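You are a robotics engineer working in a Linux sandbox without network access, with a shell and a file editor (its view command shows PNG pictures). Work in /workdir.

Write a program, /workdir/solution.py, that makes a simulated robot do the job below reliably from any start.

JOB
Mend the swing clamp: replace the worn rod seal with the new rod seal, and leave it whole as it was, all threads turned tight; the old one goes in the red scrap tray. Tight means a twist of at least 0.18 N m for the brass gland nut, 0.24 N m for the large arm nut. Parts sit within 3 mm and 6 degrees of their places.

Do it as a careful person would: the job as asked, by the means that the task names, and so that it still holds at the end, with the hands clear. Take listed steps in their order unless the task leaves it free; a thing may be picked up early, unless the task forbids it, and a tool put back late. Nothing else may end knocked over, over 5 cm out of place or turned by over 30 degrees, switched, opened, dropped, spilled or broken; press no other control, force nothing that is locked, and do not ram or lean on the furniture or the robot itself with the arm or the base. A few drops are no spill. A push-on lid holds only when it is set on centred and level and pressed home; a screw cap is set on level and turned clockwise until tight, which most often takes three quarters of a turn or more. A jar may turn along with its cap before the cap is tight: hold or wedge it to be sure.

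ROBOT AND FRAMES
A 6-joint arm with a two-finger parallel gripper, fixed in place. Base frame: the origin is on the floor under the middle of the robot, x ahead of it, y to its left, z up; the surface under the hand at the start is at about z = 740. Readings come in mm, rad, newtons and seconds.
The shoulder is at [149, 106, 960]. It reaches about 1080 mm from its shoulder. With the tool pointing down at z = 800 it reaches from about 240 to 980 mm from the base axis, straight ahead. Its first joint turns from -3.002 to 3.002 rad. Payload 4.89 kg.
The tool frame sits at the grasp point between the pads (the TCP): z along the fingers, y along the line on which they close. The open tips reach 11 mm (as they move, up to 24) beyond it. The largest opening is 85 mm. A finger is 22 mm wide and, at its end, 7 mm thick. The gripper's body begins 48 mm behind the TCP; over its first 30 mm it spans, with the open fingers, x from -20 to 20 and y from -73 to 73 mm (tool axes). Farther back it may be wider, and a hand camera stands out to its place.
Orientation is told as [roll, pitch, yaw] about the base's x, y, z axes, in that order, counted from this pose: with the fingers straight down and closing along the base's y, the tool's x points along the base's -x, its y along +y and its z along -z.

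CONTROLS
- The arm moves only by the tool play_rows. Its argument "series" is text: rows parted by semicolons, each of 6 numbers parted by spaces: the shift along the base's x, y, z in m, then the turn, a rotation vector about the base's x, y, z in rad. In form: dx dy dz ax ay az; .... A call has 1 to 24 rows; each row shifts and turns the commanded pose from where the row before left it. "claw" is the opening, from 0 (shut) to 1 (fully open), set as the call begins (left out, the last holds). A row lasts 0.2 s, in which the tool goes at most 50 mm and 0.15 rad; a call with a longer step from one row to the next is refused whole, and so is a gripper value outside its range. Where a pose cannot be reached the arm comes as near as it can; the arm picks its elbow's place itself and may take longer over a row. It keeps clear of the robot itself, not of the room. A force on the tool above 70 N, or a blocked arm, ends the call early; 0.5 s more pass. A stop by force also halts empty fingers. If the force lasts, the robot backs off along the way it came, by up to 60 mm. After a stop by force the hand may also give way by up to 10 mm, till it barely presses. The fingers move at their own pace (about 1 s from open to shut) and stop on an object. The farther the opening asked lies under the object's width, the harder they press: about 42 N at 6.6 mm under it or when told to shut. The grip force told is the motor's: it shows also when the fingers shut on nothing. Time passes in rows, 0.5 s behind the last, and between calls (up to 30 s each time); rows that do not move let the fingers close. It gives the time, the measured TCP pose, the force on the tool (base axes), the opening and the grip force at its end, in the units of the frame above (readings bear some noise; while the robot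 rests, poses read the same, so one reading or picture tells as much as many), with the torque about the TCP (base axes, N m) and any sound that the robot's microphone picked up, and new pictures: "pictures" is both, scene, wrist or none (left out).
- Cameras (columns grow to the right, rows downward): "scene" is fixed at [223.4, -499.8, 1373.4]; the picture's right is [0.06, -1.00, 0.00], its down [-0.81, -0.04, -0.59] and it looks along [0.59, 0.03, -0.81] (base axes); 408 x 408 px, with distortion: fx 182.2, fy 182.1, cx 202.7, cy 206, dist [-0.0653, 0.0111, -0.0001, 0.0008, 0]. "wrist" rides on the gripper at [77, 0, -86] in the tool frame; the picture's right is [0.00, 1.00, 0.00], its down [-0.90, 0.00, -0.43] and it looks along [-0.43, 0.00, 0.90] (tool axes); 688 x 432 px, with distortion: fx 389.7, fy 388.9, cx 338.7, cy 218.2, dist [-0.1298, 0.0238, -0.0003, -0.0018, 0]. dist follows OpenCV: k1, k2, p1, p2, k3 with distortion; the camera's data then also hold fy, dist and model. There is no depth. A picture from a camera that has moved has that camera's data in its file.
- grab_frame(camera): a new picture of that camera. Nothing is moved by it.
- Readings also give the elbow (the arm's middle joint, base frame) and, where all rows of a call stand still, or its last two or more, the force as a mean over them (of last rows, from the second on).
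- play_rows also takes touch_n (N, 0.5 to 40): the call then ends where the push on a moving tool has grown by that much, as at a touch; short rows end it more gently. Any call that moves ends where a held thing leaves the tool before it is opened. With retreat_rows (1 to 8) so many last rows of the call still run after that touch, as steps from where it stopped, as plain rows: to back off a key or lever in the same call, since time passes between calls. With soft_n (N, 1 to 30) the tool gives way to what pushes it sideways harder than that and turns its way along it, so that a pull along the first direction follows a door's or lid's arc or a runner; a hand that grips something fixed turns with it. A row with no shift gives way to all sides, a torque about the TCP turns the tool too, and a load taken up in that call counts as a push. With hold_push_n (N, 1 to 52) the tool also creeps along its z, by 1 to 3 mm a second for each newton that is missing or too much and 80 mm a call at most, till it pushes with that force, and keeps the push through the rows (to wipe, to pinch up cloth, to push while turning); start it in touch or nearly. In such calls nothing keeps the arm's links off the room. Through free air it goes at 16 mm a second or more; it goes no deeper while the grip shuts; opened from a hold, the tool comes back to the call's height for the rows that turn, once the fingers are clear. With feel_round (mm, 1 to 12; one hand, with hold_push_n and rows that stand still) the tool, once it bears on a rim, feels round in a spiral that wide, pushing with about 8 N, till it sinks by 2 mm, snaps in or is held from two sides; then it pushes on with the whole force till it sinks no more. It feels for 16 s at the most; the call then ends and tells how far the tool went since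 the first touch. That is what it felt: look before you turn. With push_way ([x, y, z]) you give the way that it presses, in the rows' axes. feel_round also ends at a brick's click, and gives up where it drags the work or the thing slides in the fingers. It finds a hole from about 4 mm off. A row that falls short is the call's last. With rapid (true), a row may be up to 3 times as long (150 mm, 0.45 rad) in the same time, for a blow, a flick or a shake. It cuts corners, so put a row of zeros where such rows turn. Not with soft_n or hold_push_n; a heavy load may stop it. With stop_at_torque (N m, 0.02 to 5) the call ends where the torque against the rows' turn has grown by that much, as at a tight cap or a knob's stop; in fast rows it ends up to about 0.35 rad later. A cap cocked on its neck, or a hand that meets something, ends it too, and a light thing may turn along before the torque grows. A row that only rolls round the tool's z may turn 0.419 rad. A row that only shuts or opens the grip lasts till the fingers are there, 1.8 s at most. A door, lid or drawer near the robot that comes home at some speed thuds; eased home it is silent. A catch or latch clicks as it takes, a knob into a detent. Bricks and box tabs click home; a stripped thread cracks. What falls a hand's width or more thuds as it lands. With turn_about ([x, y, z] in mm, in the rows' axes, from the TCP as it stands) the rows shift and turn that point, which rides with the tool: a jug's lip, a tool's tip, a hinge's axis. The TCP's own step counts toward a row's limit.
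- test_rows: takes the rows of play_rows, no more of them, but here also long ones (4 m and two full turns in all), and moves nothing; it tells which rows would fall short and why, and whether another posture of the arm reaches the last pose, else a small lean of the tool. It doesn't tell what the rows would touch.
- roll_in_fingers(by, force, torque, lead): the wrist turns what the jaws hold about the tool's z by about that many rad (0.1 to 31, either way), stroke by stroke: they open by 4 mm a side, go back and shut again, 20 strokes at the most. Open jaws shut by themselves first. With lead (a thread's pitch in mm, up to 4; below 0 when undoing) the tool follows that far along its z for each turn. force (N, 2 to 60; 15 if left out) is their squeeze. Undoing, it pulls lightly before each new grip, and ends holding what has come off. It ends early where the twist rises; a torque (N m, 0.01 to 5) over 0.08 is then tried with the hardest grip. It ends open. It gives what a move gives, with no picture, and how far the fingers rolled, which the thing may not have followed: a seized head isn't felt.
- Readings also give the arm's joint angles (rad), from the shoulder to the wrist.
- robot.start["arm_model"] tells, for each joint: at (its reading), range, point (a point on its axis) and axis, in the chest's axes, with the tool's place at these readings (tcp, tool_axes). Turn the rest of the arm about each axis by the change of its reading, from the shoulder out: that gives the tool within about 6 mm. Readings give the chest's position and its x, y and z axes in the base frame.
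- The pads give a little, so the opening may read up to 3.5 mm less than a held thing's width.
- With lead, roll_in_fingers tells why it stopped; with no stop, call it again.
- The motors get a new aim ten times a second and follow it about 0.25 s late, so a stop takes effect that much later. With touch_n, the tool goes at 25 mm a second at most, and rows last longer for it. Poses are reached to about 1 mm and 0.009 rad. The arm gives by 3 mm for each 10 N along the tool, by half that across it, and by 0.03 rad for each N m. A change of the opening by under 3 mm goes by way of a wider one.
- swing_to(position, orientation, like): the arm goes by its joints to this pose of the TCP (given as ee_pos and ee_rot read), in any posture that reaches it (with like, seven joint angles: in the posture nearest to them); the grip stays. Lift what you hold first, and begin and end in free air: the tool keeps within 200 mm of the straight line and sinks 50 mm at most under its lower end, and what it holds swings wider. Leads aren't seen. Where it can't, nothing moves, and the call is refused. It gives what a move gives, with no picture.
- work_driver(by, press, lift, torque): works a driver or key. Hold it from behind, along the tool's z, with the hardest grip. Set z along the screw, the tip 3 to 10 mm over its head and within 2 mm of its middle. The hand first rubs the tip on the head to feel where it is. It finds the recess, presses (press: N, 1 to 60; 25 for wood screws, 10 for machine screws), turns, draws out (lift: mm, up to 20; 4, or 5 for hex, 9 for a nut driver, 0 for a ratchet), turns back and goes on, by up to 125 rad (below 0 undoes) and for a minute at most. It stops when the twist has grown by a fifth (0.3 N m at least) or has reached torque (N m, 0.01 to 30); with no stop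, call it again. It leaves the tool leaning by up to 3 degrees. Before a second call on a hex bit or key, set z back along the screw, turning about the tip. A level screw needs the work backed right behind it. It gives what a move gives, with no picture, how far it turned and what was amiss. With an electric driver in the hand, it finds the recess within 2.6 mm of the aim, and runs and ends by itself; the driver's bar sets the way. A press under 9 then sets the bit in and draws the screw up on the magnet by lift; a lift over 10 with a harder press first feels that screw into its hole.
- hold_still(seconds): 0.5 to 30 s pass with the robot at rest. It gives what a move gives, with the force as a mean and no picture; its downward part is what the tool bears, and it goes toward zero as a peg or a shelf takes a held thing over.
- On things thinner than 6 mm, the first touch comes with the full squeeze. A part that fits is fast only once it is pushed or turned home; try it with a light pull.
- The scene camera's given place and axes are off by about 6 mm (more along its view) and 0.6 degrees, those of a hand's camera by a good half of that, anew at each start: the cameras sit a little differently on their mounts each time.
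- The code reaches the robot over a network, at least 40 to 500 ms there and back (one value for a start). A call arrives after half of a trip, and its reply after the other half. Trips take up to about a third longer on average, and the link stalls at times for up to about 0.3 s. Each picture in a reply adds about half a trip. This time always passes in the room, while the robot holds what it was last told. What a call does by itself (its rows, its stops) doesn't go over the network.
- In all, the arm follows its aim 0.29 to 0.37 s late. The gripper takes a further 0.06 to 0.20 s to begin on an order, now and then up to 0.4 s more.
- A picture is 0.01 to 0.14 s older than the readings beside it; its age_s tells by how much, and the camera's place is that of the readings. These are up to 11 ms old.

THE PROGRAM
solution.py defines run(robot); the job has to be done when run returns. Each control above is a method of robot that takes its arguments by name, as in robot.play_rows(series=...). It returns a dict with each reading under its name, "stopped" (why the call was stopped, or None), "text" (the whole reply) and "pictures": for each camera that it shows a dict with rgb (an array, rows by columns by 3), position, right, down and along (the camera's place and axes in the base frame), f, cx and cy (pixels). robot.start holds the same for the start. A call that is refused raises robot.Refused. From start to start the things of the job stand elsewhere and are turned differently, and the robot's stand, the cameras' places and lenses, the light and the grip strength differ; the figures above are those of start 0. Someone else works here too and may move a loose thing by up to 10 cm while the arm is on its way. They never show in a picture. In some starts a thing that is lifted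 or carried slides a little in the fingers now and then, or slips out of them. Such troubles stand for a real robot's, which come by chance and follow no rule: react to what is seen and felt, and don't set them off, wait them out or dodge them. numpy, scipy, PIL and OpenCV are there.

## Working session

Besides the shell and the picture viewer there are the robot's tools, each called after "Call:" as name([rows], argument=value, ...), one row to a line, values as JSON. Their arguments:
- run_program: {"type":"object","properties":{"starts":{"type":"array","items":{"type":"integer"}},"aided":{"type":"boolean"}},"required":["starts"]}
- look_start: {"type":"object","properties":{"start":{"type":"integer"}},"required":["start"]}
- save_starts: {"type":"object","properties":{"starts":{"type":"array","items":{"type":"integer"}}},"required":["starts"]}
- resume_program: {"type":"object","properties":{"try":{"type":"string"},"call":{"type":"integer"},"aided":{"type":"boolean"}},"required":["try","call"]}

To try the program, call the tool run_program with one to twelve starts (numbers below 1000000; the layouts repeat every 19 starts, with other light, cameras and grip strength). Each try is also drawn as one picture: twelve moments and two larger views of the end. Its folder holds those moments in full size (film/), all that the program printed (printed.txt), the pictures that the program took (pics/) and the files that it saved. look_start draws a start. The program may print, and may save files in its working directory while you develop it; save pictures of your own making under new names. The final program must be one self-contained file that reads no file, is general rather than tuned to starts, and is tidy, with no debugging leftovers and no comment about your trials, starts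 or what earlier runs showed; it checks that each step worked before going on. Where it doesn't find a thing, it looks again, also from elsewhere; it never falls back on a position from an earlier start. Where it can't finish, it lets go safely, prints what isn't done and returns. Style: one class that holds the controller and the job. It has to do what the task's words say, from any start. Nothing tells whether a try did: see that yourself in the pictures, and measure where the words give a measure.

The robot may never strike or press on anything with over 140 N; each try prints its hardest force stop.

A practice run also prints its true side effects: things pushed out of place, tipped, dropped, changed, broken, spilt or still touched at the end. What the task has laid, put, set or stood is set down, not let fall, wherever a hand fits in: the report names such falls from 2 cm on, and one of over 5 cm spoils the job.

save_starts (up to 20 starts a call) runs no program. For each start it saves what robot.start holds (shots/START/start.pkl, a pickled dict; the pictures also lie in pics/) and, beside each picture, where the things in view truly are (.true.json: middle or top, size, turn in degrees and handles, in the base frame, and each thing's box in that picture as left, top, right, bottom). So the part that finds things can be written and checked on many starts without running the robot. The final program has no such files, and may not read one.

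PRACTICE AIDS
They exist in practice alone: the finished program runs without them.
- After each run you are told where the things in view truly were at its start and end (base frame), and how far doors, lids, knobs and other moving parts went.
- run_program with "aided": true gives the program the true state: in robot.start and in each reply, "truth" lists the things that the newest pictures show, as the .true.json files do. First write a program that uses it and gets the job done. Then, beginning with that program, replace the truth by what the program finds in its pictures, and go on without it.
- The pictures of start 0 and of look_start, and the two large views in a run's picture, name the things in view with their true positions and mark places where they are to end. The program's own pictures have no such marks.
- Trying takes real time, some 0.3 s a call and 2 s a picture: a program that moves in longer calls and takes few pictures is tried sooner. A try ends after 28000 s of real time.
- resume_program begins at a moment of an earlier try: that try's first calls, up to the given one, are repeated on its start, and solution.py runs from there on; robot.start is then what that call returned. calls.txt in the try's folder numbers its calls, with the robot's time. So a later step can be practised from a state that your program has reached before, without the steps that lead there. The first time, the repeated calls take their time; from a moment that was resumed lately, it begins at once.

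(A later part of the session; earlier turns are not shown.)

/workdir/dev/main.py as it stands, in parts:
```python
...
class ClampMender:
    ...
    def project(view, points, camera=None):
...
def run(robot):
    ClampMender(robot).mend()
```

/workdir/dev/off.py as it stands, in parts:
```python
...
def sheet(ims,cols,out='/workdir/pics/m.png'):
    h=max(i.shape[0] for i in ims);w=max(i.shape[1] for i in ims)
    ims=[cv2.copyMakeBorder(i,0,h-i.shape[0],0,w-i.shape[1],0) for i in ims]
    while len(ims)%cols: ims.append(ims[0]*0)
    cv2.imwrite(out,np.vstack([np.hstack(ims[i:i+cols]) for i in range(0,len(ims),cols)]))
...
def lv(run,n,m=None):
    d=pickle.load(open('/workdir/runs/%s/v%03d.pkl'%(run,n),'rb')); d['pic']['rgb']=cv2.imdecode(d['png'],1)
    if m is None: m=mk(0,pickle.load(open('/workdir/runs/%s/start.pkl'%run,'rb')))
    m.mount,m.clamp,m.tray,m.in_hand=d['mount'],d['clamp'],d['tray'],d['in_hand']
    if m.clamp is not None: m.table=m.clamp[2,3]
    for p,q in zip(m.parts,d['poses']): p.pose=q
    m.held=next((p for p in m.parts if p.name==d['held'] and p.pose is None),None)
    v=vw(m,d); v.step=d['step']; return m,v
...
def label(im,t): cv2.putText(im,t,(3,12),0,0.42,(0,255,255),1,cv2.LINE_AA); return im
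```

```bash
cd /workdir; grep -E "DROP|TRUTH|SPOT|PRINT|STEP|FLIP|flip|FAILED|gap|SOUND|slid" runs/025_start3/log.txt | cut -c1-220
```

```text
     0 STEP find_clamp  calls 0
    38 STEP find_loose_things  calls 17
    43   SPOT new rod seal True (array([ 764.44, -366.58,  748.83]), array([0., 0., 1.])) [([765.0, -367.0, 749.0], 164.0, 0)]
   141 gap (array([35.2]), array([13.]))
   141 DROP side large arm nut
   163 TRUTH [('large arm nut', [674.0, -194.0, 750.0], -114.0, 0)]
   167 TRUTH [('large arm nut', [674.0, -194.0, 750.0], -114.0, 0)]
   175 TRUTH [('large arm nut', [674.0, -194.0, 750.0], -114.0, 0)]
   175 STEP pick_up large arm nut calls 58
   181   SPOT large arm nut True (array([ 673.61, -194.48,  748.83]), array([0., 0., 1.])) [([674.0, -194.0, 750.0], -114.0, 0)]
   185   SPOT large arm nut True (array([ 673.54, -194.55,  748.83]), array([0., 0., 1.])) [([674.0, -194.0, 750.0], -114.0, 0)]
   198 DROP side again large arm nut
   226   SPOT large arm nut True (array([ 675.56, -193.13,  748.83]), array([0., 0., 1.])) [([676.0, -193.0, 750.0], 22.0, 0)]
   230   SPOT large arm nut True (array([ 675.69, -192.98,  748.84]), array([0., 0., 1.])) [([676.0, -193.0, 750.0], 22.0, 0)]
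   230 STEP pick_up large arm nut calls 81
   234   SPOT large arm nut True (array([ 675.49, -192.94,  748.83]), array([0., 0., 1.])) [([676.0, -193.0, 750.0], 22.0, 0)]
   238   SPOT large arm nut True (array([ 675.77, -192.91,  748.84]), array([0., 0., 1.])) [([676.0, -193.0, 750.0], 22.0, 0)]
   245 PRINT Setback: the large arm nut is no longer where it was seen.
   255   SPOT large arm nut True (array([ 699.45, -238.43,  748.83]), array([0., 0., 1.])) [([699.0, -238.0, 750.0], 22.0, 0)]
   261   SPOT large arm nut True (array([ 699.69, -238.22,  748.83]), array([0., 0., 1.])) [([699.0, -238.0, 750.0], 22.0, 0)]
   272 DROP moving large arm nut
   278 STEP pick_up large arm nut calls 106
   280   SPOT large arm nut True (array([654.88, -25.84, 755.62]), array([0.18, 0.98, 0.  ])) [([655.0, -26.0, 754.0], 53.0, 50)]
   284   SPOT large arm nut True (array([654.28, -25.45, 755.62]), array([0.49, 0.87, 0.  ])) [([655.0, -26.0, 754.0], 53.0, 50)]
   293 PRINT Setback: the large arm nut is no longer where it was seen.
   305   SPOT large arm nut True (array([654.1 , -25.08, 750.82]), array([ 0.,  0., -1.])) [([655.0, -26.0, 754.0], 53.0, 50)]
   309   SPOT large arm nut True (array([653.46, -24.78, 750.81]), array([ 0.,  0., -1.])) [([655.0, -26.0, 754.0], 53.0, 50)]
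   332   slid large arm nut False [0. 0. 0. 0. 0. 0.]
   350   SPOT large arm nut True (array([ 671.91, -176.66,  748.83]), array([0., 0., 1.])) [([672.0, -177.0, 750.0], 68.0, 0)]
   355   SPOT large arm nut True (array([ 671.8 , -177.01,  748.83]), array([0., 0., 1.])) [([672.0, -177.0, 750.0], 68.0, 0)]
   370 DROP on clamp large arm nut
   377 STEP pick_up large arm nut calls 155
   380   SPOT large arm nut False None [([796.0, -120.0, 760.0], -10.0, 0)]
   386   SPOT large arm nut True (array([ 792.99, -120.91,  765.62]), array([0.96, 0.28, 0.  ])) [([796.0, -120.0, 760.0], -10.0, 0)]
   392   SPOT large arm nut True (array([ 792.58, -119.94,  765.61]), array([ 1.  , -0.05,  0.  ])) [([796.0, -120.0, 760.0], -10.0, 0)]
   392 PRINT Setback: there is no room to grip the large arm nut.
   397   SPOT large arm nut True (array([ 794.35, -124.17,  765.62]), array([-0.22, -0.97,  0.  ])) [([796.0, -120.0, 760.0], -10.0, 0)]
   401   SPOT large arm nut True (array([ 792.03, -115.97,  765.62]), array([-0.21,  0.98,  0.  ])) [([796.0, -120.0, 760.0], -10.0, 0)]
   413 PRINT Setback: the large arm nut is no longer where it was seen.
   425   SPOT large arm nut True (array([ 795.01, -124.67,  765.62]), array([-0.12, -0.99,  0.  ])) [([796.0, -120.0, 760.0], -10.0, 0)]
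   429   SPOT large arm nut True (array([ 793.73, -124.38,  765.62]), array([-0.21, -0.98,  0.  ])) [([796.0, -120.0, 760.0], -10.0, 0)]
   429 PRINT Setback: there is no room to grip the large arm nut.
   434   SPOT large arm nut True (array([ 794.82, -115.75,  765.62]), array([-0.05,  1.  ,  0.  ])) [([796.0, -120.0, 760.0], -10.0, 0)]
   438   SPOT large arm nut False None [([796.0, -120.0, 760.0], -10.0, 0)]
   438 PRINT Setback: the large arm nut was not found.
   442   SPOT large arm nut True (array([ 794.48, -124.43,  765.62]), array([-0.14, -0.99,  0.  ])) [([796.0, -120.0, 760.0], -10.0, 0)]
   446   SPOT large arm nut True (array([ 794.5 , -115.8 ,  765.62]), array([-0.15,  0.99,  0.  ])) [([796.0, -120.0, 760.0], -10.0, 0)]
   457 PRINT Setback: the large arm nut is no longer where it was seen.
   457 FAILED 5 attempts failed
   470   SPOT new rod seal True (array([ 765.76, -366.6 ,  748.85]), array([0., 0., 1.])) [([765.0, -367.0, 749.0], 164.0, 0)]
   481 gap (array([26.39]), array([0.]))
   481 DROP side new rod seal
   507 TRUTH [('new rod seal', [669.0, -208.0, 749.0], -123.0, 0)]
   512 TRUTH [('new rod seal', [669.0, -208.0, 749.0], -123.0, 0)]
   519 TRUTH [('new rod seal', [669.0, -208.0, 749.0], -123.0, 0)]
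   519 STEP pick_up new rod seal calls 214
   525   SPOT new rod seal True (array([ 669.35, -208.52,  748.83]), array([0., 0., 1.])) [([669.0, -208.0, 749.0], -123.0, 0)]
   528   SPOT new rod seal True (array([ 669.47, -208.25,  748.84]), array([0., 0., 1.])) [([669.0, -208.0, 749.0], -123.0, 0)]
   543 DROP side again new rod seal
   560 STEP pick_up new rod seal calls 233
   566   SPOT new rod seal True (array([ 673.72, -201.21,  748.83]), array([0., 0., 1.])) [([673.0, -201.0, 749.0], -95.0, 0)]
   570   SPOT new rod seal True (array([ 673.57, -200.9 ,  748.82]), array([0., 0., 1.])) [([673.0, -201.0, 749.0], -95.0, 0)]
   585 DROP moving new rod seal
   592 STEP pick_up new rod seal calls 249
   594   SPOT new rod seal False None [([677.0, -270.0, 749.0], -150.0, 180)]
   598   SPOT new rod seal True (array([ 676.83, -270.13,  748.83]), array([0., 0., 1.])) [([677.0, -270.0, 749.0], -150.0, 180)]
   604   SPOT new rod seal True (array([ 677.53, -270.56,  748.83]), array([0., 0., 1.])) [([677.0, -270.0, 749.0], -150.0, 180)]
   617 DROP on clamp new rod seal
   625 STEP pick_up new rod seal calls 268
   629   SPOT new rod seal False None [([607.0, -179.0, 749.0], 126.0, 180)]
   635   SPOT new rod seal True (array([ 606.27, -179.67,  748.8 ]), array([0., 0., 1.])) [([607.0, -179.0, 749.0], 126.0, 180)]
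   639   SPOT new rod seal True (array([ 607.01, -179.04,  748.84]), array([0., 0., 1.])) [([607.0, -179.0, 749.0], 126.0, 180)]
   662   slid new rod seal True [-0.48  0.01  0.27 -0.    0.41 -0.  ]
```

```bash
cd /workdir; grep -E "DROP|TRUTH|SPOT|PRINT|STEP|FLIP|flip|FAILED|gap|SOUND|slid" runs/025_start4/log.txt | cut -c1-220; ls runs/025_start4/v*.pkl | wc -l; ls runs/025_start3/v*.pkl | wc -l
```

```text
     0 STEP find_clamp  calls 0
    42 STEP find_loose_things  calls 20
    48   SPOT new rod seal True (array([ 672.07, -392.06,  749.03]), array([0., 0., 1.])) [([672.0, -392.0, 749.0], -174.0, 0)]
   156   slid large arm nut True [-0.83 -0.04 -1.43  0.    0.06  0.  ]
   160   slid large arm nut True [ 0.63  0.17 -0.85 -0.   -0.07 -0.  ]
   165   slid large arm nut True [ 0.01 -0.24 -0.25  0.    0.08  0.  ]
   195   slid clamp arm True [ 0.02 -0.13  0.07 -0.   -0.34 -0.  ]
   356 gap (array([17.21]), array([13.]))
   356 DROP side brass gland nut
   383 TRUTH [('brass gland nut', [840.0, -174.0, 833.0], -90.0, 0), ('brass gland nut', [675.0, -229.0, 751.0], 43.0, 58)]
   389 TRUTH [('brass gland nut', [840.0, -174.0, 833.0], -90.0, 0), ('brass gland nut', [675.0, -229.0, 751.0], 43.0, 58)]
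   395 TRUTH [('brass gland nut', [840.0, -174.0, 833.0], -90.0, 0), ('brass gland nut', [675.0, -229.0, 751.0], 43.0, 58)]
   395 STEP pick_up brass gland nut calls 152
   401   SPOT brass gland nut True (array([ 678.85, -230.86,  751.82]), array([-0.85,  0.52,  0.  ])) [([840.0, -174.0, 833.0], -90.0, 0), ([675.0, -229.0, 751.0], 43.0, 58)]
   406   SPOT brass gland nut True (array([ 674.79, -228.32,  751.82]), array([ 0.89, -0.46,  0.  ])) [([840.0, -174.0, 833.0], -90.0, 0), ([675.0, -229.0, 751.0], 43.0, 58)]
   406 PRINT Setback: there is no room to grip the brass gland nut.
   409   SPOT brass gland nut True (array([ 674.61, -228.05,  751.82]), array([ 0.87, -0.49,  0.  ])) [([840.0, -174.0, 833.0], -90.0, 0), ([675.0, -229.0, 751.0], 43.0, 58)]
   415   SPOT brass gland nut True (array([ 674.39, -227.99,  751.82]), array([ 0.89, -0.46,  0.  ])) [([840.0, -174.0, 833.0], -90.0, 0), ([675.0, -229.0, 751.0], 43.0, 58)]
   415 PRINT Setback: there is no room to grip the brass gland nut.
   418   SPOT brass gland nut True (array([ 674.52, -228.13,  751.82]), array([ 0.87, -0.5 ,  0.  ])) [([840.0, -174.0, 833.0], -90.0, 0), ([675.0, -229.0, 751.0], 43.0, 58)]
   422   SPOT brass gland nut True (array([ 674.28, -227.27,  751.82]), array([ 0.71, -0.7 ,  0.  ])) [([840.0, -174.0, 833.0], -90.0, 0), ([675.0, -229.0, 751.0], 43.0, 58)]
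   422 PRINT Setback: there is no room to grip the brass gland nut.
   426   SPOT brass gland nut True (array([ 674.56, -227.97,  751.82]), array([ 0.89, -0.45,  0.  ])) [([840.0, -174.0, 833.0], -90.0, 0), ([675.0, -229.0, 751.0], 43.0, 58)]
   430   SPOT brass gland nut True (array([ 674.21, -227.79,  751.82]), array([ 0.87, -0.5 ,  0.  ])) [([840.0, -174.0, 833.0], -90.0, 0), ([675.0, -229.0, 751.0], 43.0, 58)]
   430 PRINT Setback: there is no room to grip the brass gland nut.
   433   SPOT brass gland nut True (array([ 674.43, -227.81,  751.82]), array([ 0.89, -0.46,  0.  ])) [([840.0, -174.0, 833.0], -90.0, 0), ([675.0, -229.0, 751.0], 43.0, 58)]
   438   SPOT brass gland nut True (array([ 674.43, -227.71,  751.82]), array([ 0.87, -0.49,  0.  ])) [([840.0, -174.0, 833.0], -90.0, 0), ([675.0, -229.0, 751.0], 43.0, 58)]
   438 PRINT Setback: there is no room to grip the brass gland nut.
   438 FAILED 5 attempts failed
30
68
```

```bash
cd /workdir/dev; cat > crop.py <<'E'
from off import *
# crop.py name run:n n ... : crops round the true place of a thing
name=sys.argv[1]; ims=[]
for a in sys.argv[2:]:
    if ':' in a: run,a=a.split(':')
    m,v=lv(run,int(a))
    ts=[t for t in v.truth or [] if t['name'].startswith(name) and t['centre'][2]<800]
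    if not ts: print(a,'none'); continue
    t=ts[-1]; c=np.array(t['centre']); px=m.project(v,c[None])[0]; d=norm(c-v.camera[:3,3]); h=390*32/d; k=150/h
    M=np.array([[k,0,150-k*px[0]],[0,k,150-k*px[1]]]); im=cv2.warpAffine((255*(v.rgb[:,:,::-1]/255.)**.6).astype(np.uint8),M,(300,300),flags=cv2.INTER_CUBIC)
    ims.append(label(im,'%s v%s yaw %s tilt %s d%d'%(run[:3],a,t['yaw'],t['tilt'],d)))
sheet(ims,5)
E
grep -E "fit v" ../runs/025_start3/log.txt | awk '{print $1,$3}' | uniq | tr '\n' ';'; echo; grep -E "fit v" ../runs/025_start4/log.txt | awk '{print $1,$3}' | uniq | tr '\n' ';'
```

```text
10 v1;38 v7;43 v8;67 v11;181 v15;185 v16;192 v17;226 v18;230 v19;234 v20;238 v21;245 v22;255 v23;261 v24;266 v25;280 v26;284 v27;293 v28;305 v29;309 v30;318 v31;332 v32;350 v33;355 v34;363 v35;380 v36;386 v37;392 v38;397 v39;401 v40;413 v41;425 v42;429 v43;434 v44;438 v45;442 v46;446 v47;457 v48;470 v49;475 v50;525 v54;528 v55;535 v56;566 v57;570 v58;578 v59;598 v61;604 v62;611 v63;635 v65;639 v66;648 v67;662 v68;
8 v1;42 v7;48 v8;74 v11;156 v12;160 v13;165 v14;183 v15;195 v16;216 v17;401 v21;406 v22;409 v23;415 v24;418 v25;422 v26;426 v27;430 v28;433 v29;438 v30;
```

```bash
cd /workdir/dev; python3 crop.py large 025_start3:26 27 28 29 30 31 32 36 37 38 39 40 41 43 48; cp ../pics/m.png ../pics/m2.png; python3 crop.py brass 025_start4:18 19 20 21 22 23 24 26 28 30; cp ../pics/m.png ../pics/s.png;  python3 crop.py new 025_start3:54 55 56 57 58 62 63 66 67 68
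```

```text
32 none
68 none
```

View /workdir/pics/m2.png

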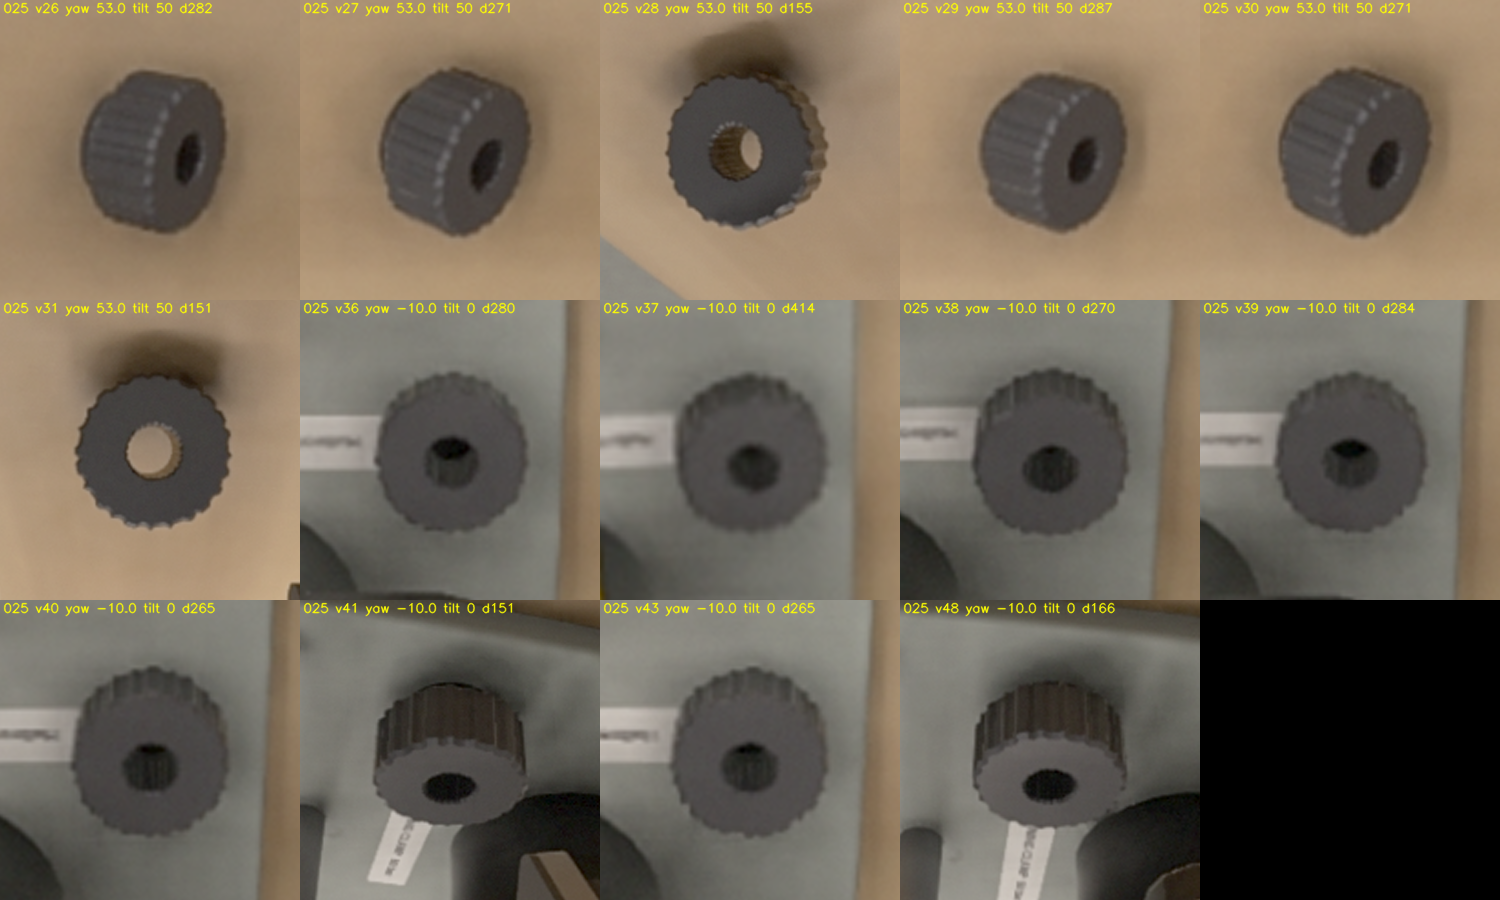

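View /workdir/pics/s.png

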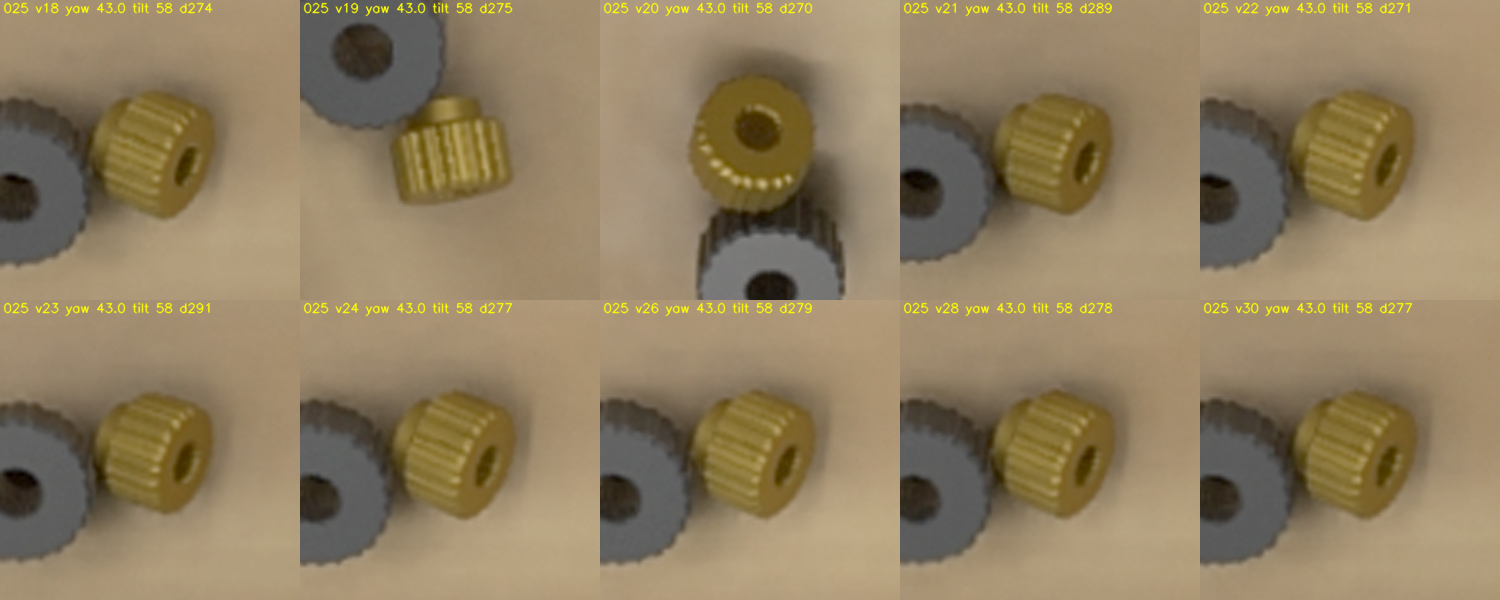

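View /workdir/pics/m.png

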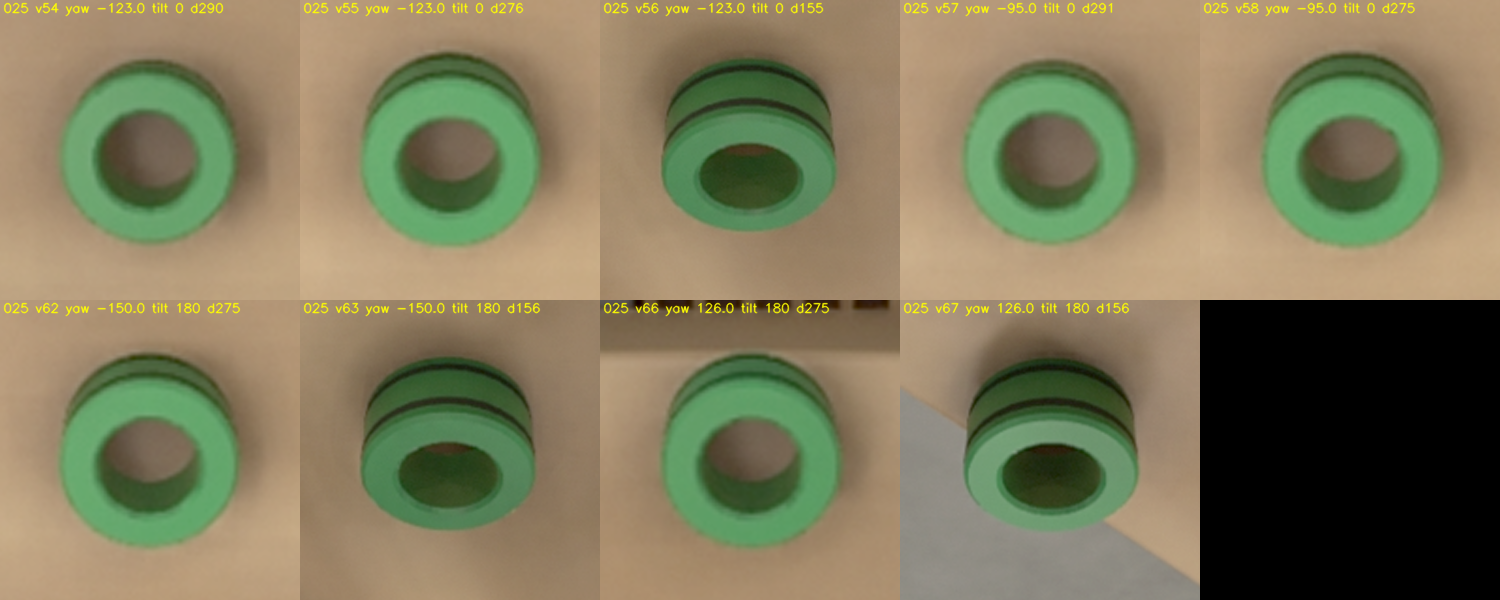

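```bash
cd /workdir/dev; grep -E "fit v(36|38|39) " ../runs/025_start3/log.txt | sort -k6,6r | awk '{print}' | cut -c1-170 | head -24; cat tune.py | head -40
```

```text
   380   fit v36 match_lying ARM_NUT q0.86 [ 796.01 -119.78  749.83] [0. 0. 0.] large arm err [ 0.01  0.22 -0.17] yaw -10.0 tilt 0
   397   fit v39 match_lying ARM_NUT q0.84 [ 796.   -119.86  749.83] [0. 0. 0.] large arm err [ 0.    0.14 -0.17] yaw -10.0 tilt 0
   392   fit v38 match_lying ARM_NUT q0.75 [ 795.85 -120.    749.83] [0. 0. 0.] large arm err [-0.15 -0.   -0.17] yaw -10.0 tilt 0
   380   fit v36 match_lying ARM_NUT q0.68 [ 793.95 -119.77  769.81] [180.   0. 180.] large arm err [-2.05  0.23 -0.19] yaw -10.0 tilt 0
   392   fit v38 match_lying ARM_NUT q0.65 [ 792.24 -120.07  769.81] [180.   0. 180.] large arm err [-3.76 -0.07 -0.19] yaw -10.0 tilt 0
   397   fit v39 match_lying ARM_NUT q0.64 [ 799.23 -119.84  739.83] [0. 0. 0.] large arm err [  3.23   0.16 -10.17] yaw -10.0 tilt 0
   397   fit v39 match_lying ARM_NUT q0.60 [ 793.52 -119.81  769.82] [180.   0. 180.] large arm err [-2.48  0.19 -0.18] yaw -10.0 tilt 0
   397   fit v39 match_lying ARM_NUT q0.58 [ 796.35 -115.4   765.62] [102.87  90.     0.  ] large arm err [-1.87 -5.15  5.62] yaw -10.0 tilt 0
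   380   fit v36 match_lying ARM_NUT q0.57 [ 786.42 -116.56  755.62] [15.39 90.    0.  ] large arm err [ 0.06  0.78 -4.38] yaw -10.0 tilt 0
   397   fit v39 match_lying ARM_NUT q0.57 [ 796.11 -119.94  759.82] [180.   0. 180.] large arm err [  0.11   0.06 -10.18] yaw -10.0 tilt 0
   380   fit v36 match_lying ARM_NUT q0.56 [ 798.91 -119.79  739.83] [0. 0. 0.] large arm err [  2.91   0.21 -10.17] yaw -10.0 tilt 0
   392   fit v38 match_lying ARM_NUT q0.56 [ 783.59 -119.49  765.61] [ 2.86 90.    0.  ] large arm err [-2.42  0.01  5.61] yaw -10.0 tilt 0
   380   fit v36 match_lying ARM_NUT q0.55 [ 796.07 -119.77  759.82] [180.   0. 180.] large arm err [  0.07   0.23 -10.18] yaw -10.0 tilt 0
   392   fit v38 match_lying ARM_NUT q0.55 [ 783.95 -122.93  765.62] [-15.62  90.     0.  ] large arm err [-2.42 -0.24  5.62] yaw -10.0 tilt 0
   392   fit v38 match_lying ARM_NUT q0.55 [ 796.16 -120.11  759.82] [180.   0. 180.] large arm err [  0.16  -0.11 -10.18] yaw -10.0 tilt 0
   392   fit v38 match_lying ARM_NUT q0.55 [ 800.61 -119.88  739.83] [0. 0. 0.] large arm err [  4.61   0.12 -10.17] yaw -10.0 tilt 0
   397   fit v39 match_lying ARM_NUT q0.55 [ 796.54 -124.32  765.62] [-103.44   90.      0.  ] large arm err [-1.78  5.41  5.62] yaw -10.0 tilt 0
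   397   fit v39 match_lying ARM_NUT q0.55 [ 796.68 -115.49  765.62] [103.85  90.     0.  ] large arm err [-1.71 -5.2   5.62] yaw -10.0 tilt 0
   392   fit v38 match_lying ARM_NUT q0.52 [ 797.33 -116.8   765.63] [136.79  90.     0.  ] large arm err [-5.96 -3.65  5.63] yaw -10.0 tilt 0
   380   fit v36 match_lying ARM_NUT q0.51 [ 784.55 -113.71  765.62] [30.05 90.    0.  ] large arm err [-2.79  1.28  5.62] yaw -10.0 tilt 0
   392   fit v38 match_lying ARM_NUT q0.51 [ 795.15 -115.6   765.62] [96.03 90.    0.  ] large arm err [-1.9  -5.54  5.62] yaw -10.0 tilt 0
   380   fit v36 match_lying ARM_NUT q0.50 [ 786.71 -122.31  765.62] [-16.27  90.     0.  ] large arm err [0.31 0.49 5.62] yaw -10.0 tilt 0
   397   fit v39 match_lying ARM_NUT q0.50 [ 800.3  -123.61  755.62] [-102.13   90.      0.  ] large arm err [ 2.2   6.16 -4.38] yaw -10.0 tilt 0
   397   fit v39 match_lying ARM_NUT q0.50 [ 800.77 -116.37  755.62] [105.22  90.     0.  ] large arm err [ 2.15 -6.02 -4.38] yaw -10.0 tilt 0
from off import *
import main
from scipy.optimize import least_squares
RUNS=['021_start0','021_start1','021_start2','021_start5']
name=sys.argv[1]
P0={'GLAND_NUT':[(11,18),(11.5,4.5),(4.8,18)],'ARM_NUT':[(14.8,20),(15.5,4.5),(5.7,20)],'SEAL':[(18,2.6),(18,4.4),(18,12.7),(18,14.6),(16.9,18),(11.2,18)]}[name]
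form=getattr(main,name)
for who0 in ('measure_hold','height_on_seat','match_lying'):
  rows=[]
  for run in RUNS:
    for n,who,nm,pose,q in fits(run):
        if nm!=name or who!=who0 or q<.6: continue
        m,v=lv(run,n)
        if norm(v.camera[:3,3]-pose[:3,3])>230: continue
        oth=[] if who=='measure_hold' else [(f,p) for f,p in m.things() if not(f is form and norm(p[:3,3]-pose[:3,3])<20)]
        if who=='measure_hold':
            ref=v.hand@m.in_hand; ray=pose[:3,3]+[0,0,14]-v.camera[:3,3]; ray/=norm(ray); d=(ref-pose)[:3,3]@ray
            pose=frame(pose[:3,3]+d*ray); pose[:3,:3]=ref[:3,:3]
        eye=place(inv(pose),v.camera[:3,3]); a0=np.arctan2(eye[1],eye[0]); row=[]
        for r,z in P0:
            f=shape(form.solids,[ring(0,0,r,z,120)]); pts,px,nr=m.visible_edges(v,f,pose,oth)
            o,w=m.nearest_edges(v,px,nr,2.5)
            out=m.project(v,place(pose,pts*[1+1/r,1+1/r,1]))-px; g=(out*nr).sum(1); mm=o/g
            c=np.cos(np.arctan2(pts[:,1],pts[:,0])-a0)
            for k in (c>.6,abs(c)<.45,c<-.6):
                k=k&(w>EDGE_CONTRAST); row.append(np.median(mm[k]) if k.sum()>3 else np.nan)
        rows.append(row)
  rows=np.array(rows); print(who0,len(rows))
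  import warnings; warnings.simplefilter('ignore')
  for i,p in enumerate(P0): print('  ',p,'near/side/far',np.nanmedian(rows[:,3*i:3*i+3],0),'sd',np.nanstd(rows[:,3*i:3*i+3],0))
```

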